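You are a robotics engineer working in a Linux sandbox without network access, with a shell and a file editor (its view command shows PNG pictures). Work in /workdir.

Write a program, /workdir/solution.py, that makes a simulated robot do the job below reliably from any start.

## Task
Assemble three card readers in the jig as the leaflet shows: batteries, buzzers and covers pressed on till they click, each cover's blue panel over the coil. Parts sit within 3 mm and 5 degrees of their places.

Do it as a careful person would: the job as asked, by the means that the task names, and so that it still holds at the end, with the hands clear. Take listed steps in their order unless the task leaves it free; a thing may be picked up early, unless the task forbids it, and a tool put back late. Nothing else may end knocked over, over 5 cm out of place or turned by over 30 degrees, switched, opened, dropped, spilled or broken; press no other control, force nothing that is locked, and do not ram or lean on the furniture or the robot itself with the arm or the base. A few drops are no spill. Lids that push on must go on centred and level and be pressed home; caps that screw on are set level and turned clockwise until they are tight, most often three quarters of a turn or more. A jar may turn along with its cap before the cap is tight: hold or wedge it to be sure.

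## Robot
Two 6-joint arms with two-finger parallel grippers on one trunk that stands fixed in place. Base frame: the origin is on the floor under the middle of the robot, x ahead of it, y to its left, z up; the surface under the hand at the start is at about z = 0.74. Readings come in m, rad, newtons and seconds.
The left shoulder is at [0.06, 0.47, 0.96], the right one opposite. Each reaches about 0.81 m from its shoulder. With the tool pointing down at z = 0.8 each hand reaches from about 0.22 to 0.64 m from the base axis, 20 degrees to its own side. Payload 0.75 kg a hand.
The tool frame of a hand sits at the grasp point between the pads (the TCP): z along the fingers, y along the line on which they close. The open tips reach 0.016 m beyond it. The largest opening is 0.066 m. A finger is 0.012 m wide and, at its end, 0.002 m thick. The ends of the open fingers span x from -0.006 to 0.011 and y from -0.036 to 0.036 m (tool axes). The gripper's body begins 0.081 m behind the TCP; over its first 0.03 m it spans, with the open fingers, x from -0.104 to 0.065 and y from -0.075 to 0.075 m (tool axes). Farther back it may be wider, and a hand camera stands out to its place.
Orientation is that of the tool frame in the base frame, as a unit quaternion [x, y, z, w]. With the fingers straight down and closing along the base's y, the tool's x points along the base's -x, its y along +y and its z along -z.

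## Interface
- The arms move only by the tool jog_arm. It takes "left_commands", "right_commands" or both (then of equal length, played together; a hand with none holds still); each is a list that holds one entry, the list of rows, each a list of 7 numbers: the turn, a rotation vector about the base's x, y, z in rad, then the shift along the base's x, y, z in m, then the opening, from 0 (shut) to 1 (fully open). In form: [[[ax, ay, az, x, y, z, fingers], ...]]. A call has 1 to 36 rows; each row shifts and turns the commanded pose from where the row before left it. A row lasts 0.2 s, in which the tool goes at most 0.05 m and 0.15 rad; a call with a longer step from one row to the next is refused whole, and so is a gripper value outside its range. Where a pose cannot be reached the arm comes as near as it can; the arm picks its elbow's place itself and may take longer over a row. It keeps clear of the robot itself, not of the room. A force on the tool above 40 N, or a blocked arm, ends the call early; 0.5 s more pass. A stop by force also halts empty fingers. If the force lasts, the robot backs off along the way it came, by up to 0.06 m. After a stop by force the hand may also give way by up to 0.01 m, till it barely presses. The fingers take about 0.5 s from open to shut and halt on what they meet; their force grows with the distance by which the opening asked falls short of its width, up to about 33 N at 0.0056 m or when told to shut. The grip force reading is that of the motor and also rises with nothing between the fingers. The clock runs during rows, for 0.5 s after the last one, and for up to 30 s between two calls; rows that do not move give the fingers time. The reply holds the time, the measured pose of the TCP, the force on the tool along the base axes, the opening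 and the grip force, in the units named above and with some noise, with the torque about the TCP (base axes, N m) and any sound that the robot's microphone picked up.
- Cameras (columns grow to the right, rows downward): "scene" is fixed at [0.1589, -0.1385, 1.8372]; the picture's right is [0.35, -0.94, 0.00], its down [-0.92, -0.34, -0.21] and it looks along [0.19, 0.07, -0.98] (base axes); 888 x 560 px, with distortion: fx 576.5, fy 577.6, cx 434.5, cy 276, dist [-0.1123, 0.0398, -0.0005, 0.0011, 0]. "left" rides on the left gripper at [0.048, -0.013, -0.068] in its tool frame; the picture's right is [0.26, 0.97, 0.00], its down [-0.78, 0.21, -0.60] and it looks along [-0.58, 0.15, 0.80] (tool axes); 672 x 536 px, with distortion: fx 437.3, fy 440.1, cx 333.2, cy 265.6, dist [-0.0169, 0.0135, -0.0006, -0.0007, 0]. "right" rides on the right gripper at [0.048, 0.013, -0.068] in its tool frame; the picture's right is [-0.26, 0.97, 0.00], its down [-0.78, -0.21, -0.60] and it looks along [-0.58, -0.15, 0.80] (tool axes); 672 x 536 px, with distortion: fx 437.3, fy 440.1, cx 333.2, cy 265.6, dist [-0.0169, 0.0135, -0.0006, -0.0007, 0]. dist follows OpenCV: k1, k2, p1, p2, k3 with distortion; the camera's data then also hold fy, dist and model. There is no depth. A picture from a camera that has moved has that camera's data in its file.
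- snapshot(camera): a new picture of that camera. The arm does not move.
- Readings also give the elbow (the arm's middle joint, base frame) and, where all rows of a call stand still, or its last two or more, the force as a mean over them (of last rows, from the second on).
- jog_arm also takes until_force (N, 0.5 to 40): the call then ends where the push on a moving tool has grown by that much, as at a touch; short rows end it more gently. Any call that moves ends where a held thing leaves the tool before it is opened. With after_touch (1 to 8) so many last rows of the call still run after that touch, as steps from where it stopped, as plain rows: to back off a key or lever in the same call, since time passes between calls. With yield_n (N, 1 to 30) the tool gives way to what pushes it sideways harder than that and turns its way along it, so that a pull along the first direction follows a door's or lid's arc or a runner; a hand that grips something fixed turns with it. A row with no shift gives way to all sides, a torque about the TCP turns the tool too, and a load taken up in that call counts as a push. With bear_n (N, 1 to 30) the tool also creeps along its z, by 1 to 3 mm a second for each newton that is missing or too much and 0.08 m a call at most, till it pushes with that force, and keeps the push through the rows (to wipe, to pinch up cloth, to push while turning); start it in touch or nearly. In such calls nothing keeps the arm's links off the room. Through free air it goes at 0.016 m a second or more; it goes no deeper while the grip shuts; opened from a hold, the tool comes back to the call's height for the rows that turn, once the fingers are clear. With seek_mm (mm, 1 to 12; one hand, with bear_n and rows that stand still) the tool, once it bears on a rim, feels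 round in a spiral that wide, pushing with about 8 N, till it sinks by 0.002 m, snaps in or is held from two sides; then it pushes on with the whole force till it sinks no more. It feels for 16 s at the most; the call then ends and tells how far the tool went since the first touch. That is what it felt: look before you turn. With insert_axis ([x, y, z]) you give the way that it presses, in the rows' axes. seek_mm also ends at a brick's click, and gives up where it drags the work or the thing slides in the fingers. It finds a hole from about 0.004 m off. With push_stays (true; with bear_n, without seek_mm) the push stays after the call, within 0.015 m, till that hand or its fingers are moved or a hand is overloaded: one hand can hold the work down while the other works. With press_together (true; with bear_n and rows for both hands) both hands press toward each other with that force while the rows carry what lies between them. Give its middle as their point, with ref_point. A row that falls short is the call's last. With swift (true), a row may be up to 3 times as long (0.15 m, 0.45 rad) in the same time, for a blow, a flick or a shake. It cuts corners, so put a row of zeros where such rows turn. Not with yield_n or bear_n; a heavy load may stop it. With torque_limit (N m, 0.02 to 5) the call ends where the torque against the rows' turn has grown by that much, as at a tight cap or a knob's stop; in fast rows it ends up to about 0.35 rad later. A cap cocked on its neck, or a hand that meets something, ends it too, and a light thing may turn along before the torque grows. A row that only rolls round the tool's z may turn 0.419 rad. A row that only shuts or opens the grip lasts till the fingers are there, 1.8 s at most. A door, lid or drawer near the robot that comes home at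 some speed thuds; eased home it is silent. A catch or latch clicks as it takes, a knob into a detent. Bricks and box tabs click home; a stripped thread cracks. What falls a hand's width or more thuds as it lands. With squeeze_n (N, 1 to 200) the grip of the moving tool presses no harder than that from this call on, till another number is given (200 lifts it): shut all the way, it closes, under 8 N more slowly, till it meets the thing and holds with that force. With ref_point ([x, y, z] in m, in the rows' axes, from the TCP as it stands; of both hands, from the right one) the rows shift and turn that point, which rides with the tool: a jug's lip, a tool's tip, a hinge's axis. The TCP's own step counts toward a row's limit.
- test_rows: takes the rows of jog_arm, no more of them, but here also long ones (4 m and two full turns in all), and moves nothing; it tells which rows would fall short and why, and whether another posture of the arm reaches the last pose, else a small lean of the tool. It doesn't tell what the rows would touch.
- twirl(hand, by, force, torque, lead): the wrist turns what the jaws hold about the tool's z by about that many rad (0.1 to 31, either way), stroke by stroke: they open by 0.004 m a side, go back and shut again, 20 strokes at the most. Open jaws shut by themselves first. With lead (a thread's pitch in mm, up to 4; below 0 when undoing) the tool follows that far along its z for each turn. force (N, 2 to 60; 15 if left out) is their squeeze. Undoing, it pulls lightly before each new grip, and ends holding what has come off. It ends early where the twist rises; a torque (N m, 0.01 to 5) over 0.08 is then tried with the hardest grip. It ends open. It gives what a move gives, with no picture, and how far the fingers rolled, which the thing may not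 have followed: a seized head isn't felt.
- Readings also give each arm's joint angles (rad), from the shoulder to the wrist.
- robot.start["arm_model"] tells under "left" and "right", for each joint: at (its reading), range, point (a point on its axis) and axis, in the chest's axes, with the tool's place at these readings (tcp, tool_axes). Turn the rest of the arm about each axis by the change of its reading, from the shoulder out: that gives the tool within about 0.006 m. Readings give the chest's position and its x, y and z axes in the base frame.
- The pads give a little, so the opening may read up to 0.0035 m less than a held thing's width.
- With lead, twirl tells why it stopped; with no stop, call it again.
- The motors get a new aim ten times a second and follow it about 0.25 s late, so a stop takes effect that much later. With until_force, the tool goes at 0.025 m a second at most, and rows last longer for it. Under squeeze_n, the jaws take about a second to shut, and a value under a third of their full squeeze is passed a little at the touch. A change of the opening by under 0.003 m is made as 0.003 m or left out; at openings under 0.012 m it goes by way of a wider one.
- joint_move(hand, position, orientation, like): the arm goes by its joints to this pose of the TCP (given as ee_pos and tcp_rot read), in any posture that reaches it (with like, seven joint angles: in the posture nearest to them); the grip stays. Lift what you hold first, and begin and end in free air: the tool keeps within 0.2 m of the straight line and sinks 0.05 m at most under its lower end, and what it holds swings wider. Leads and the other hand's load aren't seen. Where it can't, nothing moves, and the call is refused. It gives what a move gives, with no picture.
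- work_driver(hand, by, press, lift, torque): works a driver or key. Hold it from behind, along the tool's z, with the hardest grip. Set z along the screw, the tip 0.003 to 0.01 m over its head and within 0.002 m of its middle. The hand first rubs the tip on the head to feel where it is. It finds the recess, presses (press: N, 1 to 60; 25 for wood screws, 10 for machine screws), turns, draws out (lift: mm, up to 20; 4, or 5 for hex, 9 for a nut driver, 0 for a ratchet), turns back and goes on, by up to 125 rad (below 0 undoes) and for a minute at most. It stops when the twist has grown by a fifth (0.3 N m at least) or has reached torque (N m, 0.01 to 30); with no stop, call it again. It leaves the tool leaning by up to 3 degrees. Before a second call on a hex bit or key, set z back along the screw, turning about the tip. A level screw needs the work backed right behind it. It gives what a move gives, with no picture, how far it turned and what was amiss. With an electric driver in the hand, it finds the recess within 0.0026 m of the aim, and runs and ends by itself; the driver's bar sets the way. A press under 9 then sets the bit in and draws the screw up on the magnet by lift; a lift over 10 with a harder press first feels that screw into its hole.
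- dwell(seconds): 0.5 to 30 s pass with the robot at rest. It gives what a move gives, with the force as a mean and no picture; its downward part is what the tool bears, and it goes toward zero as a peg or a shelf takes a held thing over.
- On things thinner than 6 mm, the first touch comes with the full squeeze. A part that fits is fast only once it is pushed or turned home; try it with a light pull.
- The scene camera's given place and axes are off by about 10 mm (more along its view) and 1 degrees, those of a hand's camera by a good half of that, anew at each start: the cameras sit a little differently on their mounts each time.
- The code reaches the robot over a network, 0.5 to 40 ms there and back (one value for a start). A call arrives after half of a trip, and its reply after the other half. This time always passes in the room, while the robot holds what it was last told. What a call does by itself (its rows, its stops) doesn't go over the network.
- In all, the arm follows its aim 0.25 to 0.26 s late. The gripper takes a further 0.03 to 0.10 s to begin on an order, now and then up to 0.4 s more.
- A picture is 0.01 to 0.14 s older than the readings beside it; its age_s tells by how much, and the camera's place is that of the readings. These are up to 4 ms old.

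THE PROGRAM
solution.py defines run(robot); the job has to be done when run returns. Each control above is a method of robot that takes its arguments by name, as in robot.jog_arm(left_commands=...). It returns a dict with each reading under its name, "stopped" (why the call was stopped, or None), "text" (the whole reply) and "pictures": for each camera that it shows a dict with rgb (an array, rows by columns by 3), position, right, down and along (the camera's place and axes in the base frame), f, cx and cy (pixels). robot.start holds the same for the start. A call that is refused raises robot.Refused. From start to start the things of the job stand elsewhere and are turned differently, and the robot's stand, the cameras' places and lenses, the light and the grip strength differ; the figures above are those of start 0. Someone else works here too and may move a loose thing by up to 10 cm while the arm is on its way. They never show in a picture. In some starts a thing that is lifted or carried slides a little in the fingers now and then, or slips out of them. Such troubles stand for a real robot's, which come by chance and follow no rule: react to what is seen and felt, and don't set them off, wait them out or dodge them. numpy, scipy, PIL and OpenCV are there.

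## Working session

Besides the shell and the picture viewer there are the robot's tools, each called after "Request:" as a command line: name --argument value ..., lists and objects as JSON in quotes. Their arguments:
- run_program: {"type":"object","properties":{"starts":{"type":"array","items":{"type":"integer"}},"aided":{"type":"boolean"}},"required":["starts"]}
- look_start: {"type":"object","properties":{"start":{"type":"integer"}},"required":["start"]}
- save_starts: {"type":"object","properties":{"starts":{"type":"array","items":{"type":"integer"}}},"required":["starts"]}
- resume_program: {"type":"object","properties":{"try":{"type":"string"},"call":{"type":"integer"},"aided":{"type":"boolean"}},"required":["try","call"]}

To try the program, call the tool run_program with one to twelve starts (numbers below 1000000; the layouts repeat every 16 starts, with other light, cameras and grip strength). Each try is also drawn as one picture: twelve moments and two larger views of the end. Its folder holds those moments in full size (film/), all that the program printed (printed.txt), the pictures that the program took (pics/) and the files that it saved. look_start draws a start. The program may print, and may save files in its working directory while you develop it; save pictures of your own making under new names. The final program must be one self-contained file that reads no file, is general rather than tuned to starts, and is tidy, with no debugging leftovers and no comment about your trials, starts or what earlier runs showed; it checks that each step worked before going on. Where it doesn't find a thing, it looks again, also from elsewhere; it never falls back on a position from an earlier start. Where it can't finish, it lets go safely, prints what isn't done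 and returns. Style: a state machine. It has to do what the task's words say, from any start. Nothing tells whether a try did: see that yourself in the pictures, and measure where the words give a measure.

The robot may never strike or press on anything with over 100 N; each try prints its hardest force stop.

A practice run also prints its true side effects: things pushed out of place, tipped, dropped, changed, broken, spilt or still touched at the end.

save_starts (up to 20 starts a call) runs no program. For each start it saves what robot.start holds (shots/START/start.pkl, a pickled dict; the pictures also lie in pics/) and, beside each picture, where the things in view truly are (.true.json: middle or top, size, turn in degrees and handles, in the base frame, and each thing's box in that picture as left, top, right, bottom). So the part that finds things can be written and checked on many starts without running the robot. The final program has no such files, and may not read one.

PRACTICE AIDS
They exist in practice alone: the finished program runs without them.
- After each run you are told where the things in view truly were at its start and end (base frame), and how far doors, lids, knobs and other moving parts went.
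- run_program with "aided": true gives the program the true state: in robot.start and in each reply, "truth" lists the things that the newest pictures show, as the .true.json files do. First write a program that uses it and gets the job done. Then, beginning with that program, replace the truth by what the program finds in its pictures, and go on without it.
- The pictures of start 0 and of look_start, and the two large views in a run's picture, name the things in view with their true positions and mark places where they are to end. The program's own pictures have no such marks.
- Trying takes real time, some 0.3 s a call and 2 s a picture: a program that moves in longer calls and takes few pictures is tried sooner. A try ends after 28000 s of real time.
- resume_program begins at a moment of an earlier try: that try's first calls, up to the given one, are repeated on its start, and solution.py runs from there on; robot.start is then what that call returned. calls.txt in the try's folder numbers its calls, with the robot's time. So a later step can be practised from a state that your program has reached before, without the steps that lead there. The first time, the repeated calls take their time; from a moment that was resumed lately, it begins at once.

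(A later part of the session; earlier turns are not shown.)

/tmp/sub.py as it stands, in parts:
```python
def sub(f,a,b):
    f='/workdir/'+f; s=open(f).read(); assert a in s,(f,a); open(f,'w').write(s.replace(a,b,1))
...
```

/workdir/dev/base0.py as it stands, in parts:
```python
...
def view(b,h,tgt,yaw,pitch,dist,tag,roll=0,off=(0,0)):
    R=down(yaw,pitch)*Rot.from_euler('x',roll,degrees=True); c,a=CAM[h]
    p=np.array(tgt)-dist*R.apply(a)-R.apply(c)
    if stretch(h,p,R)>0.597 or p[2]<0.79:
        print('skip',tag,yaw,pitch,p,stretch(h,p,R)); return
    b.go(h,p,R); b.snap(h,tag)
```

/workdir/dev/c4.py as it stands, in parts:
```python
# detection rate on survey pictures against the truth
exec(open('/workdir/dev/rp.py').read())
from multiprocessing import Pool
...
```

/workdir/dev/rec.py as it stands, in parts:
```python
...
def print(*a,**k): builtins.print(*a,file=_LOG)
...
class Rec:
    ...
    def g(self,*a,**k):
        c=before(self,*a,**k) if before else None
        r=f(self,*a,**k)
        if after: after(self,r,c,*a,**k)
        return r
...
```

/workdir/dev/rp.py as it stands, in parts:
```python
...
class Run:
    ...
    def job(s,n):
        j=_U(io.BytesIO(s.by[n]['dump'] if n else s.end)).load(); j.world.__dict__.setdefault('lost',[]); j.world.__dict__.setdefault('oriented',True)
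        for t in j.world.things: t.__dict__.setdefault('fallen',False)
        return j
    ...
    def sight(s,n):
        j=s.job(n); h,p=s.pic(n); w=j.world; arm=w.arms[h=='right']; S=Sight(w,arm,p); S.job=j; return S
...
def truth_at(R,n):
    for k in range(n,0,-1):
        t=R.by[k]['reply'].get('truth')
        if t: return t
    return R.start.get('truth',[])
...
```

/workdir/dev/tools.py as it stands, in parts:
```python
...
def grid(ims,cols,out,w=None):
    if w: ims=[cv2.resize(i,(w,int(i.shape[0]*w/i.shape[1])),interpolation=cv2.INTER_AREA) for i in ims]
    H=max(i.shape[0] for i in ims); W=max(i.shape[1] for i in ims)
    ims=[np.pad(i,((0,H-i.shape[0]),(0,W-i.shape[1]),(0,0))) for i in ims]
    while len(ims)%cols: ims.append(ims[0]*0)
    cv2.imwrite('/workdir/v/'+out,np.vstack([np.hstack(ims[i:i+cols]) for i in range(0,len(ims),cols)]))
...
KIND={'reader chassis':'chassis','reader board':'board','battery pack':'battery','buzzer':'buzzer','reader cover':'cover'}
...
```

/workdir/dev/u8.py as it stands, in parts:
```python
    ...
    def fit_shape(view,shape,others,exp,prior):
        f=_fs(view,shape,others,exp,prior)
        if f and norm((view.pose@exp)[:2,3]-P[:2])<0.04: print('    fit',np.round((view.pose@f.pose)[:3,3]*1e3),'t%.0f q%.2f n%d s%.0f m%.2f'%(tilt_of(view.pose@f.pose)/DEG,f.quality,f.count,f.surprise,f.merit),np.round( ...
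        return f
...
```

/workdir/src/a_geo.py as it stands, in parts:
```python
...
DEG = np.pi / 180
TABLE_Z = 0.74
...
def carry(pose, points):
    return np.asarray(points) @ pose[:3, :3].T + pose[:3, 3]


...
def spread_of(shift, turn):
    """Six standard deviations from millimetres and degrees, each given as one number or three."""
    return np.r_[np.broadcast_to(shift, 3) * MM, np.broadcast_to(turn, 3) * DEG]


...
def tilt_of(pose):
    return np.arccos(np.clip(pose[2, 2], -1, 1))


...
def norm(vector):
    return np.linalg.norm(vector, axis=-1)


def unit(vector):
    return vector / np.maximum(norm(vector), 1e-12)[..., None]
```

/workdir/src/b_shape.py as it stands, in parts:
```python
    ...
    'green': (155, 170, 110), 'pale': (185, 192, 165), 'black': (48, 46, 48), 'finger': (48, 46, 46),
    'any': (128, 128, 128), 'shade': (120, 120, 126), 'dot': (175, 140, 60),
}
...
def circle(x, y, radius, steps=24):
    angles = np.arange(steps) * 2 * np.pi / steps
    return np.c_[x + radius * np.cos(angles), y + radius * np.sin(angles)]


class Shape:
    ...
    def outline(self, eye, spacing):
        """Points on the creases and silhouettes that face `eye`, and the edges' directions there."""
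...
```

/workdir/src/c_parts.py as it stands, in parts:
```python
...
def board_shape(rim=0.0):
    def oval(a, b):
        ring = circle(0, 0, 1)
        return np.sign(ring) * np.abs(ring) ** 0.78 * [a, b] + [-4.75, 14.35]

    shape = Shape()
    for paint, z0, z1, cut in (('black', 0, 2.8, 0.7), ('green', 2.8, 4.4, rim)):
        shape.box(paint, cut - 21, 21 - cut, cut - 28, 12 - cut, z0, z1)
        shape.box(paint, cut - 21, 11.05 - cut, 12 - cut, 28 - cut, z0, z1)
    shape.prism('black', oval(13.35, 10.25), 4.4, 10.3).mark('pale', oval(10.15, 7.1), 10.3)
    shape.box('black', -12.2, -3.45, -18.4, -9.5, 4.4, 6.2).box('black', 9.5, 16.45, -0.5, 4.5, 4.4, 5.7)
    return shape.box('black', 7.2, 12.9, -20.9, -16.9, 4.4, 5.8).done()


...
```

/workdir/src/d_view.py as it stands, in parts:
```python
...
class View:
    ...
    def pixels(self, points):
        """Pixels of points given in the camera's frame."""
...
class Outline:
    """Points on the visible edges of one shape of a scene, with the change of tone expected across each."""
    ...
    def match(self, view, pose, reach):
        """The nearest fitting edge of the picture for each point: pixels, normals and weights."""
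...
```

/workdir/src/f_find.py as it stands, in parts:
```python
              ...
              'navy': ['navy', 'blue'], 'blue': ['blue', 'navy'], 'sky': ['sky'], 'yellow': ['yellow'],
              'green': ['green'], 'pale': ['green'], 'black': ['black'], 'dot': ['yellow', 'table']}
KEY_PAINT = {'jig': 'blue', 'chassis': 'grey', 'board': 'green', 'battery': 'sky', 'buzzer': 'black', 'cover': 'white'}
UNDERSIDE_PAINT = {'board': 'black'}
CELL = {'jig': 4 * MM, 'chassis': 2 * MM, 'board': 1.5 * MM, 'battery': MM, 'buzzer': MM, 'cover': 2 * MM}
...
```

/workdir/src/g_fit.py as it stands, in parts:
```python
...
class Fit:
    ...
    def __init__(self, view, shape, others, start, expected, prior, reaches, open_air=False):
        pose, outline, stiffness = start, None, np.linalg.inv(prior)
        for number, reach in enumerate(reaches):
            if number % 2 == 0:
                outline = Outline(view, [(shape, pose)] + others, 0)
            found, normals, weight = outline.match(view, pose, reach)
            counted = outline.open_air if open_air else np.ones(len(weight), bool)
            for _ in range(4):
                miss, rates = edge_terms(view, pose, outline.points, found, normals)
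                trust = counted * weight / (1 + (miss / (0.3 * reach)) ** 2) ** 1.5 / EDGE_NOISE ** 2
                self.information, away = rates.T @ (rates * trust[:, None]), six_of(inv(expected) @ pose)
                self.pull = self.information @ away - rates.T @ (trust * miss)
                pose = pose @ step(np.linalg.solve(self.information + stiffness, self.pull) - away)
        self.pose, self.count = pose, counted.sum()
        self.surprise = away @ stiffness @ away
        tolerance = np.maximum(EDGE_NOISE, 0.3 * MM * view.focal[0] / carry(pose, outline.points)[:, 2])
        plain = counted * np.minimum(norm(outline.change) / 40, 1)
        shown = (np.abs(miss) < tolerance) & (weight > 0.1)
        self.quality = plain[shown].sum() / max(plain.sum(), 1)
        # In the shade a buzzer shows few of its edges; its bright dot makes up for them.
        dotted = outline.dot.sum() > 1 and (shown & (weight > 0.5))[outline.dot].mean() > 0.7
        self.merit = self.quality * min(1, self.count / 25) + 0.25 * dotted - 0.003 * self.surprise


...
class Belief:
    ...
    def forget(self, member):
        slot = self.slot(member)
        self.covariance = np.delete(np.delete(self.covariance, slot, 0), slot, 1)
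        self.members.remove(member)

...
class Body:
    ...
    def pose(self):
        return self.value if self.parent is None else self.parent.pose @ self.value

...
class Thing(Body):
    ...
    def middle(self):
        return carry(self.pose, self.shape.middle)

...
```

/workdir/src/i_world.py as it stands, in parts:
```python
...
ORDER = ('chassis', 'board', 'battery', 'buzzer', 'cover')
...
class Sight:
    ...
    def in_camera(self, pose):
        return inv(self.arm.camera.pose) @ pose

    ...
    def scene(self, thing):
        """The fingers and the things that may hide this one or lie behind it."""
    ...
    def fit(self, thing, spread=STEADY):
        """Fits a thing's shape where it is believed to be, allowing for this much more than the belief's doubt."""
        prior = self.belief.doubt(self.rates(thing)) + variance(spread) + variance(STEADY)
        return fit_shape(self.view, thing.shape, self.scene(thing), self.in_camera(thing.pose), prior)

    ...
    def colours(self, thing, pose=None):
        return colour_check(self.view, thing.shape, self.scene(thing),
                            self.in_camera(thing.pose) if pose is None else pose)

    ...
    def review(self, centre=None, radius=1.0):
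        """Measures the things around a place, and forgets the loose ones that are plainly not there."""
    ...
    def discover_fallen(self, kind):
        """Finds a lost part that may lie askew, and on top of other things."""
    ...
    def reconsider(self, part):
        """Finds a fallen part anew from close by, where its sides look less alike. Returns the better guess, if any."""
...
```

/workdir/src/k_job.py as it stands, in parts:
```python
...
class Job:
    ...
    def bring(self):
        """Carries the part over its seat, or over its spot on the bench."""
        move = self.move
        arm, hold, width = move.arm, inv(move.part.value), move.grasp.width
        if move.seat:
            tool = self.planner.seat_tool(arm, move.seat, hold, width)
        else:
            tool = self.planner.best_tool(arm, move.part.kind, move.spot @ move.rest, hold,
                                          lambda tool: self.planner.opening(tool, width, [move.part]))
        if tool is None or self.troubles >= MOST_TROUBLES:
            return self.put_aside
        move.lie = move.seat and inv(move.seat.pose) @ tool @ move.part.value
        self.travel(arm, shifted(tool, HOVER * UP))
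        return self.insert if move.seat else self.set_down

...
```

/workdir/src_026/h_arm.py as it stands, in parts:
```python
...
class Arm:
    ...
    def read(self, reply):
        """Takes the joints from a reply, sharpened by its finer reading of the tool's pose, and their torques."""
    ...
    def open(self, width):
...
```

```bash
cd /workdir; export OMP_NUM_THREADS=1 OPENBLAS_NUM_THREADS=1; cat > dev/u10.py <<'E'
exec(open('/workdir/dev/rp.py').read())
R=Run(sys.argv[1]); ims=[]
for n in map(int,sys.argv[2:]):
    S=R.sight(n); w=S.world
    if R.by[n]['state']=='visit':
        p=S.job.move.part; g=S.fit(p,spread_of(4,10)); print(n,'guess',g and 'q%.2f n%d'%(g.quality,g.count),g and np.round(S.colours(p,g.pose),2),end=' '); p=S.reconsider(p)
    else:
        if S.job.move and S.job.move.part in w.things and R.by[n]['state']=='set_down': w.forget(S.job.move.part)
        S.review(); p=S.discover_fallen('board'); print(n,end=' ')
    if p is None: print('none')
    else: f=S.fit(p); print(np.round(p.middle*1e3),'tilt %.0f q%.2f n%d'%(tilt_of(p.pose)/DEG,f.quality,f.count),np.round(S.colours(p),2))
    im=S.view.rgb[:,:,::-1].copy(); cv2.putText(im,str(n),(5,25),0,0.7,(0,0,255),2); ims.append(im)
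grid(ims,4,'z9.png',w=400)
E
python3 dev/u10.py 027_start138 363 448 451 485 489 493 497 501
python3 - <<'E'
exec(open('dev/sub.py').read())
sub('src/b_shape.py',"'dot': (175, 140, 60),","'dot': (175, 140, 60), 'gloss': (48, 46, 48),")
sub('src/c_parts.py',"(('black', 0, 2.8, 0.7), ('green'","(('gloss', 0, 2.8, 0.7), ('green'")
sub('src/f_find.py',"'black': ['black'], 'dot': ['yellow', 'table']}","'black': ['black'], 'gloss': ['black', 'grey'],\n              'dot': ['yellow', 'table']}")
sub('src/f_find.py',"UNDERSIDE_PAINT = {'board': 'black'}","UNDERSIDE_PAINT = {'board': 'gloss'}")
E
python3 dev/u10.py 027_start138 363 448 451 485 489 493 497 501
```

```text
363 none
448 [ 297. -132.  746.] tilt 170 q0.80 n109 [1.   0.88]
451 guess q0.99 n228 [1.   0.92] [ 298. -133.  745.] tilt 171 q0.99 n220 [1.   0.92]
485 none
489 guess q0.76 n193 [1.  0.3] none
493 guess q0.82 n194 [1.   0.32] none
497 guess q0.83 n191 [1.   0.28] none
501 guess q0.80 n192 [1.  0.3] none
363 [ 299. -133.  745.] tilt 171 q0.84 n181 [1.   0.98]
448 [ 297. -132.  746.] tilt 170 q0.80 n109 [1.   0.93]
451 guess q0.99 n214 [1.   0.99] [ 298. -133.  745.] tilt 171 q0.99 n223 [1.   0.99]
485 none
489 guess q0.76 n193 [1.   0.97] [270.  18. 745.] tilt 170 q0.76 n193 [1.   0.98]
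493 guess q0.81 n194 [1.   0.98] [270.  18. 745.] tilt 170 q0.81 n194 [1.   0.98]
497 guess q0.83 n191 [1.   0.98] [270.  18. 745.] tilt 170 q0.83 n191 [1.   0.98]
501 guess q0.80 n192 [1.   0.98] [271.  18. 745.] tilt 170 q0.79 n192 [1.   0.98]
```

View /workdir/v/z9.png

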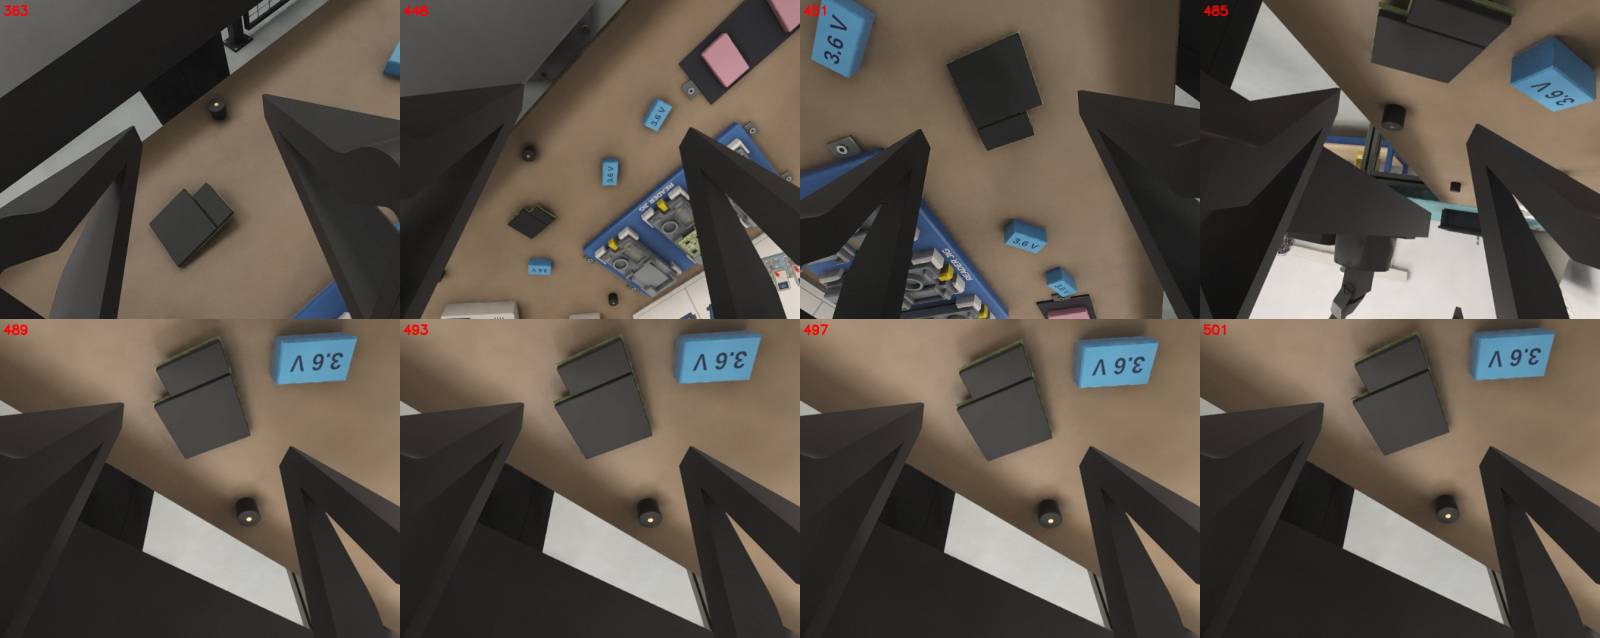

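```bash
cd /workdir; export OMP_NUM_THREADS=1 OPENBLAS_NUM_THREADS=1; cat > dev/c9.py <<'E'
# false finds of fallen parts
exec(open('/workdir/dev/rp.py').read())
from multiprocessing import Pool
KINDS=sys.argv[1].split(',')
def one(d):
    name=os.path.basename(d); R=Run(name); out=[]
    for n in R.snaps[12::9]:
        S=R.sight(n); w=S.world
        if S.arm.held: continue
        S.review(); T=truth_at(R,n); eye=S.view.pose[:3,3]; c=eye+S.view.pose[:3,2]*(TABLE_Z-eye[2])/S.view.pose[2,2]
        w.places_lost=lambda kind:[c[:2]]
        for k in KINDS:
            p=S.discover_fallen(k); out.append((k,None))
            if p is not None:
                d=min([norm(np.array(t['centre'][:2])-p.middle[:2]) for t in T if KIND.get(t['name'])==k]+[9])
                out[-1]=(k,'%s:%d %s t%.0f d%.0f m%.2f'%(name,n,np.round(p.middle*1e3),tilt_of(p.pose)/DEG,d*1e3,S.fit(p).merit))
    return out
ds=[d for p in sys.argv[2:] for d in sorted(glob.glob(f'/workdir/runs/{p}_*'))]
with Pool(2) as P: res=sum(P.map(one,ds,1),[])
print(len(res)); [print(*r) for r in res if r[1]]
E
time python3 dev/c9.py board,buzzer 025 026
```

```text
362
board 025_start147:842 [507.   4. 774.] t0 d24 m0.26
buzzer 025_start147:938 [491.  74. 776.] t97 d19 m0.72
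buzzer 025_start150:714 [ 434. -100.  777.] t95 d10 m0.31
buzzer 025_start151:628 [ 387. -132.  744.] t1 d2 m1.23
buzzer 025_start151:664 [ 385. -135.  745.] t0 d4 m1.15
buzzer 025_start152:232 [285. 405. 754.] t91 d507 m0.69
buzzer 025_start153:60 [480.  44. 772.] t78 d260 m0.62
buzzer 025_start153:712 [484.  39. 777.] t93 d7 m0.20
buzzer 025_start154:180 [ 192. -266.  745.] t90 d75 m0.68
buzzer 025_start154:384 [496.   5. 781.] t90 d175 m0.48
buzzer 025_start155:632 [554. -35. 781.] t88 d153 m0.68
buzzer 025_start155:852 [ 526. -157.  786.] t75 d4 m0.81
board 026_start159:342 [351.  51. 748.] t3 d3 m0.93
buzzer 026_start161:379 [379. 191. 750.] t96 d159 m0.54
buzzer 026_start164:311 [440. 200. 782.] t93 d261 m0.69
buzzer 026_start167:799 [ 540. -225.  787.] t86 d67 m0.59
buzzer 026_start167:863 [488. -59. 781.] t82 d14 m0.76
board 026_start168:246 [302. 343. 759.] t169 d42 m0.75
buzzer 026_start168:246 [284. 405. 753.] t94 d507 m0.51
real	3m36.097s
user	6m33.449s
sys	0m1.391s
```

```bash
cd /workdir; export OMP_NUM_THREADS=1 OPENBLAS_NUM_THREADS=1; cat > dev/c10.py <<'E'
exec(open('/workdir/dev/rp.py').read())
ims=[]
for a in sys.argv[1:]:
    k,r,n=a.split(':'); S=Run(r).sight(int(n)); w=S.world; S.review(); eye=S.view.pose[:3,3]; c=eye+S.view.pose[:3,2]*(TABLE_Z-eye[2])/S.view.pose[2,2]
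    w.places_lost=lambda kind:[c[:2]]
    t=S.discover_fallen(k)
    if t is None: print(a,'none'); continue
    f=S.fit(t); P=S.in_camera(t.pose); print(a,'q%.2f n%d m%.2f'%(f.quality,f.count,f.merit),np.round(S.colours(t),2),'dist %.2f'%norm(t.middle-eye))
    o=Outline(S.view,[(t.shape,P)]+S.scene(t),0); px=S.view.pixels(carry(P,o.points)); fo,no,wt=o.match(S.view,P,3)
    ok=(np.abs(((fo-px)*no).sum(1))<np.maximum(1.2,0.3e-3*437/P[2,3])); c=px.mean(0).round().astype(int); h=int(np.ptp(px,axis=0).max()*1.5); Z=300/(2*h)
    im=cv2.warpAffine((255*(S.view.rgb[:,:,::-1]/255.)**0.7).astype(np.uint8),np.array([[Z,0,-Z*(c[0]-h)],[0,Z,-Z*(c[1]-h)]]),(300,300),flags=cv2.INTER_CUBIC)
    for p,k,ww,ch in zip(px,ok,wt,o.change): cv2.circle(im,tuple(np.round((p-c+h)*Z).astype(int).tolist()),1,(0,255,0) if k and ww>0.1 else (0,0,255),-1)
    cv2.putText(im,a[-12:],(5,20),0,0.6,(255,255,255),1); ims.append(im)
if ims: grid(ims,5,'z9.png',w=300)
E
python3 dev/c10.py buzzer:025_start147:938 buzzer:025_start150:714 buzzer:025_start152:232 buzzer:025_start153:60 buzzer:025_start153:712 buzzer:025_start154:180 buzzer:025_start154:384 buzzer:025_start155:632 buzzer:025_start155:852 buzzer:026_start161:379 buzzer:026_start164:311 buzzer:026_start167:799 buzzer:026_start167:863 board:026_start168:246 buzzer:026_start168:246
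```

```text
buzzer:025_start147:938 q0.51 n33 m0.76 [0.99 0.82] dist 0.18
buzzer:025_start150:714 q0.32 n59 m0.32 [1.   0.69] dist 0.13
buzzer:025_start152:232 q0.59 n39 m0.59 [0.93 0.56] dist 0.13
buzzer:025_start153:60 q0.62 n77 m0.62 [1.  0.5] dist 0.12
buzzer:025_start153:712 q0.21 n38 m0.21 [0.95 0.84] dist 0.18
buzzer:025_start154:180 none
buzzer:025_start154:384 none
buzzer:025_start155:632 q0.68 n34 m0.68 [0.67 0.48] dist 0.13
buzzer:025_start155:852 q0.50 n40 m0.75 [1.   0.45] dist 0.14
buzzer:026_start161:379 q0.50 n26 m0.50 [0.54 0.61] dist 0.17
buzzer:026_start164:311 none
buzzer:026_start167:799 q0.96 n15 m0.58 [0.52 0.52] dist 0.17
buzzer:026_start167:863 q0.50 n41 m0.75 [1.   0.76] dist 0.14
board:026_start168:246 q0.77 n126 m0.77 [0.95 0.94] dist 0.14
buzzer:026_start168:246 none
```

View /workdir/v/z9.png

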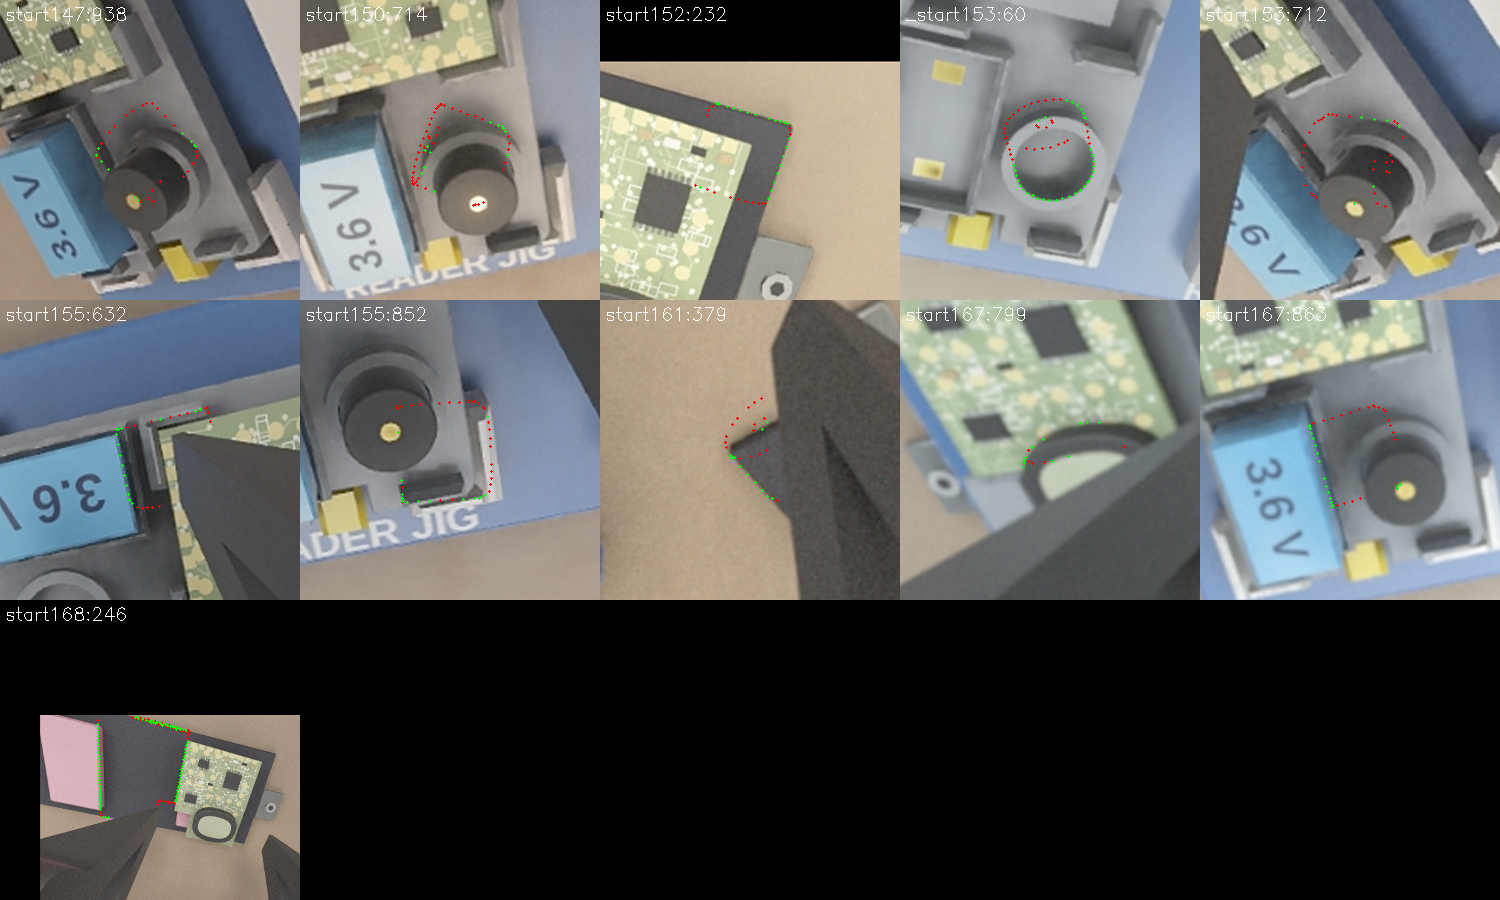

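```bash
cd /workdir; export OMP_NUM_THREADS=1 OPENBLAS_NUM_THREADS=1; for f in c5 c6 c7 c8; do echo "--- $f"; head -c 1200 dev/$f.py; done; grep -l "FALLEN" runs/0[12]*/log.txt | wc -l; grep -h "FALLEN" runs/02[0-7]*/log.txt | awk '{print $2,$4,$6,$7}' | sed 's/([^)]*)//' | sort | awk '{print $1}' | uniq -c
```

```text
--- c5
# labelled colour samples for all runs
exec(open('/workdir/dev/rp.py').read())
from multiprocessing import Pool
def one(d):
    name=os.path.basename(d); out=[]
    try: R=Run(name)
    except Exception: return out
    pick=[n for n in R.snaps if R.by[n]['state'] in('survey','take_bearings')][1:5]+[n for n in R.snaps if R.by[n]['state']=='approach'][::2]+[n for n in R.snaps if R.by[n]['state']=='inspect'][1::3]
    for n in pick:
        try:
            S=R.sight(n); w=S.world
            for t in sorted(w.things,key=lambda t:-t.shape.radius):
                if t.kind!='leaflet' and S.shows(t) and not isinstance(t.parent,Arm):
                    f=S.fit(t,on_bench(t.pose,NUDGED*.3) if t.loose else STEADY)
                    if f and f.merit>0.6: S.accept(t,f)
        except Exception as e: continue
        px=np.dstack(np.meshgrid(np.arange(4,668,4),np.arange(4,532,4))); rays=S.view.rays(px.reshape(-1,2))
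        th=[t for t in w.things if S.shows(t)]
        depth,paint,normal,owner=first_hits([(t.shape,S.in_camera(t.pose)) for t in th]+[(S.fingers,inv(S.arm.camera.value))],rays)
        up=normal@S.view.pose[2,:3]; lab=((owner+1)*100+paint*2+(up>0.7)).reshape(px.shape[:2]).as--- c6
import pickle,numpy as np,collections
np.set_printoptions(precision=2,suppress=True,linewidth=220,floatmode='fixed')
res=pickle.load(open('/workdir/dev/colA.pkl','rb'))
keys=[('jig','blue'),('jig','white'),('chassis','grey'),('board','green'),('battery','sky'),('buzzer','black'),('cover','white'),('cover','navy'),('finger','finger')]
runs=sorted({(r['run'],r['arm']) for r in res})
by=collections.defaultdict(list)
for r in res: by[r['run'],r['arm']].append(r)
rows=[]
for k in runs:
    if k[1]!='right': continue
    v=by[k]; b=np.median([r['bench'] for r in v],0); line=[]
    for kind,p in keys:
        x=[r['med'][0]-r['bench'][0] for r in v if r['kind']==kind and r['paint']==p and (r['top'] or kind=='finger')]
        line.append(np.median(x) if x else np.nan)
    x=[r['med'][0]-r['bench'][0] for r in v if r['kind']=='buzzer' and r['paint']=='black' and r['top']]
    rows.append((b[0],k[0][9:],b,np.array(line),max(x) if x else np.nan))
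print([k[0][:3]+k[1][:2] for k in keys])
for r in sorted(rows,key=lambda r:r[0]): print(r[1],r[2],r[3],'%.2f'%r[4])
--- c7
exec(open('/workdir/dev/rp.py').read())
np.set_printoptions(precision=2,suppress=True,linewidth=220,floatmode='fixed')
import collections
res=pickle.load(open('/workdir/dev/colA.pkl','rb'))
tab=collections.defaultdict(list)
for r in res:
    if r['kind']=='table' and r['count']>5000 and r['down']<-0.6: tab[r['run'],r['arm']].append(r['med'])
def first(picture):
    view=View(picture); F=colour_features(view.rgb)
    px=view.pixels(carry(inv(view.pose),np.stack(np.meshgrid(np.linspace(.25,.6,50),np.linspace(-.5,.5,100),TABLE_Z),-1).reshape(-1,3)))
    c,r=np.round(px[view.inside(px)]).astype(int).T; s=F[r,c]; s=s[s[:,0]>np.percentile(s[:,0],80)-0.5]
    w=s[:,1]-s[:,2]; a,b=np.percentile(w,[55,85]); return np.median(s[(w>=a)&(w<=b)],0),len(s),F
def bench2(features,known):
    samples=features[::3,::3].reshape(-1,3)
    for _ in range(2):
        wood=samples[(np.abs(samples-known)<[0.6,0.06,0.07]).all(1)]
        if len(wood)>0.12*len(samples): known=np.r_[np.percentile(wood[:,0],60),np.median(wood[:,1:],0)]
    return known
D=[]
for (run,arm),v in sorted(tab.items()):
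    R=Run(run); b,n,F=first(R.start['pictures'][arm]); ref=np.median(v,0); b2=bench2(F,b); old=bench_colour(F)
    --- c8
exec(open('/workdir/dev/rp.py').read())
np.set_printoptions(precision=2,suppress=True,linewidth=220,floatmode='fixed')
import collections
res=pickle.load(open('/workdir/dev/colA.pkl','rb'))+(pickle.load(open('/workdir/dev/colB.pkl','rb')) if os.path.exists('/workdir/dev/colB.pkl') else [])
G=collections.defaultdict(list)
for r in res:
    if r['run'].endswith('151') : continue
    if r['kind'] in('finger',) or r['count']<10: continue
    ch=colour_chances(r['F'][None].astype(np.float32),r['bench']); cl=LOOKS_LIKE.get(r['paint'],['table'])
    G[r['kind'],r['paint'],r['top'],r['dist']<0.2].append((sum(ch[c].mean() for c in cl),r['med']-r['bench'],r['run'],r['n'],r['down']))
for k,v in sorted(G.items()):
    a=np.array([x[0] for x in v]); m=np.array([x[1] for x in v])
    if len(v)>15 and k[0]!='table': print(k,len(v),'agree',np.percentile(a,[1,5,20,50]),'light',np.percentile(m[:,0],[1,10,50,90,99]),'chroma',np.median(m[:,1:],0),m[:,1:].std(0))
v=G['buzzer','black',True,True]
for x in sorted(v,key=lambda x:x[0])[:14]: print('%.2f'%x[0],x[1],x[2],x[3],'%.2f'%x[4],Run(x[2]).by[x[3]]['state'])
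37
     81 batt
     30 boar
    114 buzz
     22 chas
      9 cove
```

```bash
cd /workdir; export OMP_NUM_THREADS=1 OPENBLAS_NUM_THREADS=1; python3 - <<'E'
exec(open('dev/sub.py').read())
sub('src/g_fit.py',"""        dotted = outline.dot.sum() > 1 and (shown & (weight > 0.5))[outline.dot].mean() > 0.7
""","""        facing = unit(pose[:3, 3]) @ pose[:3, 2] < -0.6
        dotted = facing and outline.dot.sum() > 1 and (shown & (weight > 0.5))[outline.dot].mean() > 0.7
""")
E
cat > dev/c11.py <<'E'
# every fallen-part fit that passes, labelled by the truth
exec(open('/workdir/dev/rp.py').read())
from multiprocessing import Pool
import re
def one(job):
    name,ns,forced=job; out=[]
    try: R=Run(name)
    except Exception: return out
    if forced: ns=R.snaps[14::11]
    for n in ns:
        try: S=R.sight(n); w=S.world
        except Exception as e: continue
        T=R.by[n]['reply'].get('truth')
        if not T or (forced and S.arm.held): continue
        try:
            if R.by[n]['state']=='visit' and S.job.move.part in w.things: w.forget(S.job.move.part)
            if S.arm.held and S.arm.width<0.008: w.forget(S.arm.held); S.arm.held=None
            S.review(); eye=S.view.pose[:3,3]; c=eye+S.view.pose[:3,2]*(TABLE_Z-eye[2])/S.view.pose[2,2]
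            if forced: w.places_lost=lambda kind:[c[:2]]
            for k in (('battery','buzzer','board') if forced else ORDER):
                p=S.discover_fallen(k)
                if p is not None:
                    d=min([norm(np.array(t['centre'])-p.middle) for t in T if KIND.get(t['name'])==k]+[9]); f=S.fit(p)
                    same=min([norm(t.middle-p.middle) for t in w.things if t is not p and t.kind==k]+[9])
                    out.append((k,d<0.009,name,n,p.middle[2],tilt_of(p.pose)/DEG,d,same,f.merit,f.count,*S.colours(p),norm(p.middle-eye)))
        except Exception as e: print(name,n,repr(e))
    return out
jobs=[]
for d in sorted(glob.glob('/workdir/runs/02[0-7]_*')):
    if not os.path.exists(d+'/log.txt'): continue
    ns=[]; last=None
    for l in open(d+'/log.txt'):
        m=re.match(r' look #(\d+)',l)
        if m: last=int(m[1])
        if 'FALLEN' in l and last and last not in ns: ns.append(last)
    if ns: jobs.append((os.path.basename(d),ns[:8],False))
jobs+=[(os.path.basename(d),None,True) for p in('024','025','026') for d in sorted(glob.glob(f'/workdir/runs/{p}_*'))]
with Pool(2) as P: res=sum(P.map(one,jobs,1),[])
pickle.dump(res,open('/workdir/dev/fallen.pkl','wb'))
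E
time python3 dev/c11.py 2>&1 | tail -5
python3 - <<'E'
import pickle
res=pickle.load(open('/workdir/dev/fallen.pkl','rb'))
for r in sorted(res,key=lambda r:(r[0],r[1],r[8]+r[11])):
    if not r[1] or r[8]<0.75 or r[11]<0.7 or r[10]<0.7: print(r[0][:4],'T' if r[1] else 'F','%s:%d z%.0f t%.0f d%.0f same%.0f m%.2f n%d sh%.2f ag%.2f at%.2f'%(r[2],r[3],r[4]*1e3,r[5],r[6]*1e3,r[7]*1e3,*r[8:]))
import collections; print(collections.Counter((r[0],bool(r[1])) for r in res))
E
```

```text
boar F 024_start141:310 z755 t163 d39 same36 m0.65 n139 sh0.93 ag0.84 at0.14
boar F 026_start166:147 z757 t176 d35 same35 m0.71 n96 sh0.76 ag0.90 at0.23
boar F 025_start151:135 z760 t1 d10 same8 m0.87 n195 sh0.98 ag0.85 at0.23
buzz F 025_start152:445 z777 t97 d149 same151 m0.51 n42 sh0.83 ag0.58 at0.16
buzz F 024_start144:762 z787 t89 d19 same16 m0.65 n43 sh1.00 ag0.50 at0.12
buzz F 025_start151:135 z749 t89 d196 same198 m0.65 n37 sh0.76 ag0.53 at0.11
buzz F 024_start146:271 z777 t88 d445 same449 m0.65 n66 sh1.00 ag0.53 at0.09
buzz F 025_start154:308 z759 t93 d411 same411 m0.56 n39 sh1.00 ag0.63 at0.12
buzz F 026_start163:803 z787 t90 d17 same14 m0.66 n41 sh1.00 ag0.55 at0.12
buzz F 024_start144:613 z784 t90 d196 same192 m0.68 n25 sh0.43 ag0.54 at0.12
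buzz F 026_start162:560 z747 t88 d136 same140 m0.45 n24 sh0.71 ag0.82 at0.22
buzz F 024_start142:853 z777 t78 d89 same84 m0.74 n28 sh0.96 ag0.54 at0.14
buzz F 026_start151:285 z754 t84 d16 same13 m0.60 n18 sh1.00 ag0.74 at0.22
buzz F 026_start163:642 z786 t11 d16 same16 m0.64 n95 sh1.00 ag0.72 at0.11
buzz F 026_start161:537 z785 t96 d64 same65 m0.85 n27 sh0.60 ag0.53 at0.16
buzz F 024_start145:567 z789 t11 d18 same21 m0.67 n68 sh1.00 ag0.74 at0.15
buzz F 025_start154:386 z752 t85 d13 same10 m0.60 n30 sh1.00 ag0.83 at0.25
buzz F 024_start132:353 z769 t84 d743 same351 m0.64 n45 sh0.69 ag0.79 at0.09
buzz F 026_start161:305 z753 t58 d322 same318 m0.62 n32 sh0.92 ag0.84 at0.12
buzz F 026_start159:658 z782 t84 d64 same64 m0.94 n24 sh0.51 ag0.55 at0.16
buzz F 026_start161:386 z748 t87 d151 same146 m0.84 n25 sh0.78 ag0.68 at0.15
buzz F 026_start164:908 z748 t90 d496 same503 m0.62 n32 sh1.00 ag0.93 at0.23
buzz F 024_start146:495 z778 t7 d10 same6 m0.87 n72 sh1.00 ag0.83 at0.13
Counter({('buzzer', False): 20, ('board', False): 3, ('buzzer', True): 2})
real	3m29.162s
user	6m46.895s
sys	0m1.770s
```

```bash
cd /workdir; export OMP_NUM_THREADS=1 OPENBLAS_NUM_THREADS=1; grep -c FALLEN runs/0[12]*/log.txt | grep -v ":0" | tr '\n' ' '; ls runs | wc -l; du -sh runs; df -h /workdir | tail -1; f=$(grep -l FALLEN runs/02[3-6]*/log.txt | head -3); grep -B3 FALLEN $f | cut -c1-220 | head -60
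```

```text
runs/021_start100/log.txt:2 runs/021_start101/log.txt:2 runs/021_start102/log.txt:3 runs/021_start103/log.txt:21 runs/021_start104/log.txt:3 runs/021_start105/log.txt:2 runs/021_start106/log.txt:2 runs/021_start107/log.txt:4 runs/021_start108/log.txt:3 runs/021_start109/log.txt:2 runs/021_start110/log.txt:5 runs/021_start111/log.txt:2 runs/022_start112/log.txt:26 runs/022_start113/log.txt:1 runs/022_start114/log.txt:7 runs/022_start115/log.txt:5 runs/022_start116/log.txt:7 runs/022_start117/log.txt:9 runs/022_start118/log.txt:3 runs/022_start119/log.txt:9 runs/022_start120/log.txt:5 runs/022_start121/log.txt:25 runs/022_start122/log.txt:4 runs/022_start123/log.txt:7 runs/023_start126/log.txt:2 runs/023_start130/log.txt:2 runs/023_start131/log.txt:3 runs/023_start132/log.txt:43 runs/023_start133/log.txt:7 runs/024_start138/log.txt:2 runs/024_start142/log.txt:2 runs/025_start147/log.txt:2 runs/025_start150/log.txt:2 runs/025_start151/log.txt:10 runs/026_start159/log.txt:2 runs/026_start165/log.txt:2 runs/027_start138/log.txt:18 131
11G	runs
/dev/vda        252G   13G   69G  16% /
runs/023_start126/log.txt-    offset [-0.1  0.4  0.6  0.8 -1.9  0.6]
runs/023_start126/log.txt-[#436 566s cpu64] SEARCH 
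runs/023_start126/log.txt-    look #438 r: jig q0.78 s2, chas q0.71 s1, chas q0.76 s0, boar q0.88 s0, boar q0.87 s0, batt q0.98 s0, cove q1.00 s0, buzz q0.97 s0, buzz q0.90 s0
runs/023_start126/log.txt:    new batt(462,-51) batt q1.00 s0 z-0 t1 FALLEN
runs/023_start126/log.txt-[#438 572s cpu66] VISIT 
runs/023_start126/log.txt-    forget batt(462,-51)
runs/023_start126/log.txt-    look #440 r: jig q0.75 s1, chas q0.74 s0, chas q0.74 s0, boar q0.82 s0
runs/023_start126/log.txt:    new batt(462,-51) batt q1.00 s1 z-0 t0 FALLEN
--
runs/023_start130/log.txt-    unseen #397 batt(303,151)
runs/023_start130/log.txt-    forget batt(303,151)
runs/023_start130/log.txt-    look #397 l: 
runs/023_start130/log.txt:    new batt(313,80) batt q1.00 s8 z0 t5 FALLEN
runs/023_start130/log.txt-[#397 488s cpu49] VISIT 
runs/023_start130/log.txt-    forget batt(313,80)
runs/023_start130/log.txt-    look #399 l: 
runs/023_start130/log.txt:    new batt(313,79) batt q0.98 s4 z-0 t0 FALLEN
--
runs/023_start131/log.txt-    offset [-0.0  0.0  0.7 -1.0 -0.0 -0.1]
runs/023_start131/log.txt-[#406 532s cpu54] SEARCH 
runs/023_start131/log.txt-    look #408 r: leaf q1.00 s1, jig q0.74 s1, chas q0.58 s1, chas q0.72 s0, chas q0.67 s0, boar q0.65 s0, boar q0.80 s0, boar q0.67 s0, batt q0.95 s0, cove q0.85 s1, batt q0.87 s0, buzz q0.99 s0
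runs/023_start131/log.txt:    new batt(396,-35) batt q0.92 s1 z3 t3 FALLEN
runs/023_start131/log.txt-[#408 538s cpu56] VISIT 
runs/023_start131/log.txt-    forget batt(396,-35)
runs/023_start131/log.txt-    look #410 r: jig q0.72 s0, chas q0.61 s1, chas q0.66 s0
runs/023_start131/log.txt:    new batt(397,-34) batt q0.95 s3 z1 t5 FALLEN
runs/023_start131/log.txt-    forget batt(397,-34)
runs/023_start131/log.txt:    new batt(397,-34) batt q0.96 s0 z1 t5 FALLEN
```

```bash
cd /workdir; export OMP_NUM_THREADS=1 OPENBLAS_NUM_THREADS=1; cp dev/fallen.pkl dev/fallen_forced.pkl; sed -i "s/re.match(r' look #/re.match(r' *look #/; s/^jobs+=/if len(sys.argv)>1: jobs+=/; s/ns\[:8\]/ns[:12]/" dev/c11.py; time python3 dev/c11.py 2>&1 | tail -5
python3 - <<'E'
import pickle
res=pickle.load(open('/workdir/dev/fallen.pkl','rb'))
for r in sorted(res,key=lambda r:(r[0],r[1],r[8]+r[11])):
    if not r[1] or r[8]<0.72 or r[11]<0.72 or r[10]<0.75: print(r[0][:4],'T' if r[1] else 'F','%s:%d z%.0f t%.0f d%.0f same%.0f m%.2f n%d sh%.2f ag%.2f at%.2f'%(r[2],r[3],r[4]*1e3,r[5],r[6]*1e3,r[7]*1e3,*r[8:]))
import collections; print(collections.Counter((r[0],bool(r[1])) for r in res))
E
```

```text
batt F 023_start132:513 z742 t0 d53 same387 m0.67 n34 sh1.00 ag0.51 at0.42
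batt F 023_start132:321 z744 t0 d53 same386 m0.83 n36 sh1.00 ag0.53 at0.42
batt F 023_start130:399 z747 t0 d9 same174 m0.98 n97 sh1.00 ag0.71 at0.15
batt F 023_start132:876 z752 t2 d38 same255 m0.90 n44 sh1.00 ag0.80 at0.45
batt F 022_start112:434 z787 t117 d11 same89 m0.91 n59 sh0.66 ag0.81 at0.11
batt F 023_start132:803 z748 t0 d31 same305 m1.00 n80 sh0.42 ag0.75 at0.12
batt F 023_start132:516 z747 t2 d27 same438 m1.00 n54 sh1.00 ag0.81 at0.32
batt F 023_start132:881 z749 t2 d20 same305 m0.89 n53 sh1.00 ag0.93 at0.33
batt F 023_start132:188 z747 t1 d28 same439 m1.00 n46 sh1.00 ag0.87 at0.32
batt F 023_start132:22 z754 t5 d35 same116 m1.00 n29 sh0.92 ag0.91 at0.27
batt F 023_start132:183 z747 t0 d23 same158 m1.00 n43 sh1.00 ag0.91 at0.29
batt T 022_start123:415 z759 t3 d1 same228 m0.71 n33 sh1.00 ag0.69 at0.36
batt T 022_start112:505 z778 t15 d3 same89 m0.70 n79 sh0.88 ag0.78 at0.12
batt T 022_start112:508 z777 t95 d5 same87 m0.65 n106 sh0.93 ag0.89 at0.12
batt T 022_start117:435 z772 t4 d7 same93 m0.65 n97 sh0.87 ag0.89 at0.13
batt T 022_start115:426 z749 t88 d6 same65 m0.68 n95 sh1.00 ag0.88 at0.13
batt T 022_start112:492 z781 t104 d8 same85 m0.69 n119 sh0.90 ag0.89 at0.11
batt T 023_start130:397 z747 t5 d9 same174 m1.00 n89 sh1.00 ag0.61 at0.17
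batt T 021_start110:505 z752 t91 d7 same83 m0.97 n35 sh0.69 ag0.67 at0.21
batt T 021_start110:570 z764 t169 d7 same112 m0.88 n48 sh0.64 ag0.81 at0.17
batt T 022_start121:436 z746 t4 d3 same125 m0.97 n65 sh0.65 ag0.74 at0.20
boar F 023_start132:183 z759 t1 d27 same78 m0.73 n212 sh1.00 ag0.90 at0.29
boar F 023_start132:876 z761 t1 d37 same27 m0.82 n108 sh0.84 ag0.86 at0.40
boar T 024_start138:435 z781 t176 d6 same69 m0.64 n91 sh0.90 ag0.99 at0.28
boar T 027_start138:609 z769 t32 d3 same69 m0.92 n88 sh0.69 ag0.87 at0.33
buzz F 022_start123:720 z789 t3 d64 same64 m0.54 n16 sh0.58 ag0.53 at0.32
buzz F 022_start123:724 z782 t80 d10 same11 m0.72 n28 sh0.90 ag0.39 at0.30
buzz F 023_start132:513 z748 t87 d75 same417 m0.54 n18 sh1.00 ag0.66 at0.51
buzz F 021_start103:618 z776 t89 d12 same171 m0.42 n13 sh0.90 ag0.91 at0.34
buzz F 022_start121:680 z785 t2 d69 same285 m0.68 n22 sh0.45 ag0.65 at0.15
buzz F 023_start132:321 z744 t2 d59 same374 m0.60 n19 sh1.00 ag0.79 at0.51
buzz F 021_start103:722 z776 t90 d12 same39 m0.48 n12 sh0.92 ag0.91 at0.35
buzz F 022_start116:739 z792 t96 d25 same26 m0.69 n23 sh1.00 ag0.74 at0.32
buzz F 021_start103:628 z777 t90 d10 same170 m0.51 n13 sh0.96 ag0.93 at0.34
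buzz F 022_start121:688 z784 t87 d16 same261 m0.68 n35 sh1.00 ag0.78 at0.27
buzz F 022_start123:738 z794 t98 d28 same29 m0.65 n23 sh1.00 ag0.81 at0.32
buzz F 022_start121:684 z780 t84 d11 same261 m0.65 n22 sh1.00 ag0.83 at0.36
buzz F 022_start114:492 z740 t1 d16 same144 m0.65 n29 sh1.00 ag0.88 at0.31
buzz F 022_start117:606 z741 t1 d15 same149 m0.76 n22 sh1.00 ag0.90 at0.44
buzz F 022_start114:487 z743 t1 d13 same140 m0.84 n34 sh1.00 ag0.82 at0.23
buzz F 023_start132:662 z747 t2 d25 same415 m1.00 n26 sh0.49 ag0.78 at0.16
buzz F 022_start114:533 z746 t91 d14 same184 m0.84 n45 sh1.00 ag0.96 at0.14
buzz F 022_start114:495 z743 t179 d15 same141 m0.87 n55 sh1.00 ag0.94 at0.14
buzz F 022_start114:531 z746 t91 d14 same184 m1.00 n66 sh1.00 ag0.93 at0.13
buzz F 022_start114:569 z745 t1 d14 same46 m1.10 n69 sh1.00 ag0.89 at0.13
buzz F 022_start114:567 z744 t2 d15 same47 m1.18 n24 sh1.00 ag0.82 at0.36
buzz F 022_start118:569 z746 t1 d11 same162 m1.20 n68 sh1.00 ag0.80 at0.14
buzz F 023_start132:876 z744 t0 d26 same415 m1.22 n28 sh1.00 ag0.82 at0.29
buzz F 023_start132:771 z743 t1 d31 same452 m1.21 n27 sh1.00 ag0.83 at0.30
buzz F 022_start118:567 z747 t1 d11 same162 m1.20 n30 sh1.00 ag0.85 at0.24
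buzz F 023_start132:324 z745 t1 d30 same473 m1.24 n31 sh1.00 ag0.86 at0.34
buzz F 023_start132:516 z743 t0 d29 same414 m1.24 n30 sh1.00 ag0.90 at0.36
buzz T 022_start120:602 z747 t90 d4 same372 m0.64 n16 sh1.00 ag0.60 at0.63
buzz T 021_start103:716 z753 t2 d8 same63 m0.49 n18 sh0.89 ag0.81 at0.31
buzz T 022_start112:714 z745 t93 d7 same220 m0.59 n17 sh1.00 ag0.81 at0.34
buzz T 022_start116:743 z779 t12 d6 same7 m0.60 n13 sh1.00 ag0.82 at0.39
buzz T 022_start121:678 z778 t3 d6 same256 m0.62 n20 sh0.81 ag0.82 at0.33
buzz T 021_start103:632 z778 t90 d6 same167 m0.64 n21 sh0.96 ag0.85 at0.32
buzz T 021_start103:624 z776 t90 d8 same167 m0.67 n17 sh0.92 ag0.87 at0.27
buzz T 021_start103:614 z781 t4 d4 same168 m0.77 n30 sh0.52 ag0.83 at0.18
chas F 021_start109:80 z775 t11 d11 same12 m0.13 n4 sh0.98 ag0.88 at0.31
chas F 023_start132:803 z750 t0 d28 same183 m0.70 n1184 sh0.86 ag0.80 at0.13
chas F 023_start132:662 z749 t0 d27 same186 m0.74 n1639 sh1.00 ag0.78 at0.14
chas F 021_start106:112 z775 t3 d10 same10 m0.71 n615 sh1.00 ag0.86 at0.29
chas T 021_start107:143 z771 t6 d1 same140 m0.69 n1343 sh0.83 ag0.77 at0.14
chas T 021_start110:197 z756 t17 d5 same248 m0.72 n536 sh1.00 ag0.77 at0.36
chas T 021_start102:327 z764 t18 d2 same96 m0.69 n593 sh1.00 ag0.80 at0.32
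chas T 021_start100:232 z765 t16 d6 same119 m0.70 n1372 sh0.94 ag0.80 at0.16
chas T 021_start103:109 z771 t4 d4 same218 m0.64 n708 sh1.00 ag0.88 at0.34
chas T 021_start110:238 z769 t4 d6 same90 m0.70 n578 sh1.00 ag0.85 at0.36
chas T 021_start108:46 z761 t22 d7 same86 m0.74 n497 sh0.61 ag0.81 at0.17
chas T 021_start105:44 z757 t9 d3 same256 m0.69 n647 sh1.00 ag0.89 at0.31
chas T 021_start106:44 z769 t5 d1 same225 m0.70 n643 sh1.00 ag0.89 at0.34
chas T 021_start103:77 z756 t7 d4 same150 m0.70 n536 sh1.00 ag0.91 at0.28
chas T 021_start104:46 z758 t21 d2 same58 m0.72 n914 sh0.96 ag0.90 at0.20
chas T 021_start108:77 z770 t9 d8 same134 m0.79 n1117 sh0.71 ag0.84 at0.15
cove F 022_start118:637 z760 t22 d12 same36 m1.00 n113 sh0.96 ag0.89 at0.35
cove F 023_start132:188 z751 t0 d28 same205 m0.99 n160 sh0.87 ag0.91 at0.32
cove F 023_start132:324 z750 t0 d34 same206 m1.00 n152 sh1.00 ag0.91 at0.39
cove F 023_start132:516 z750 t0 d27 same277 m0.99 n173 sh0.93 ag0.92 at0.28
Counter({('battery', True): 52, ('buzzer', True): 39, ('buzzer', False): 27, ('board', True): 26, ('chassis', True): 15, ('battery', False): 11, ('chassis', False): 4, ('cover', False): 4, ('board', False): 2, ('cover', True): 1})
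real	1m31.648s
user	2m49.532s
sys	0m1.714s
```

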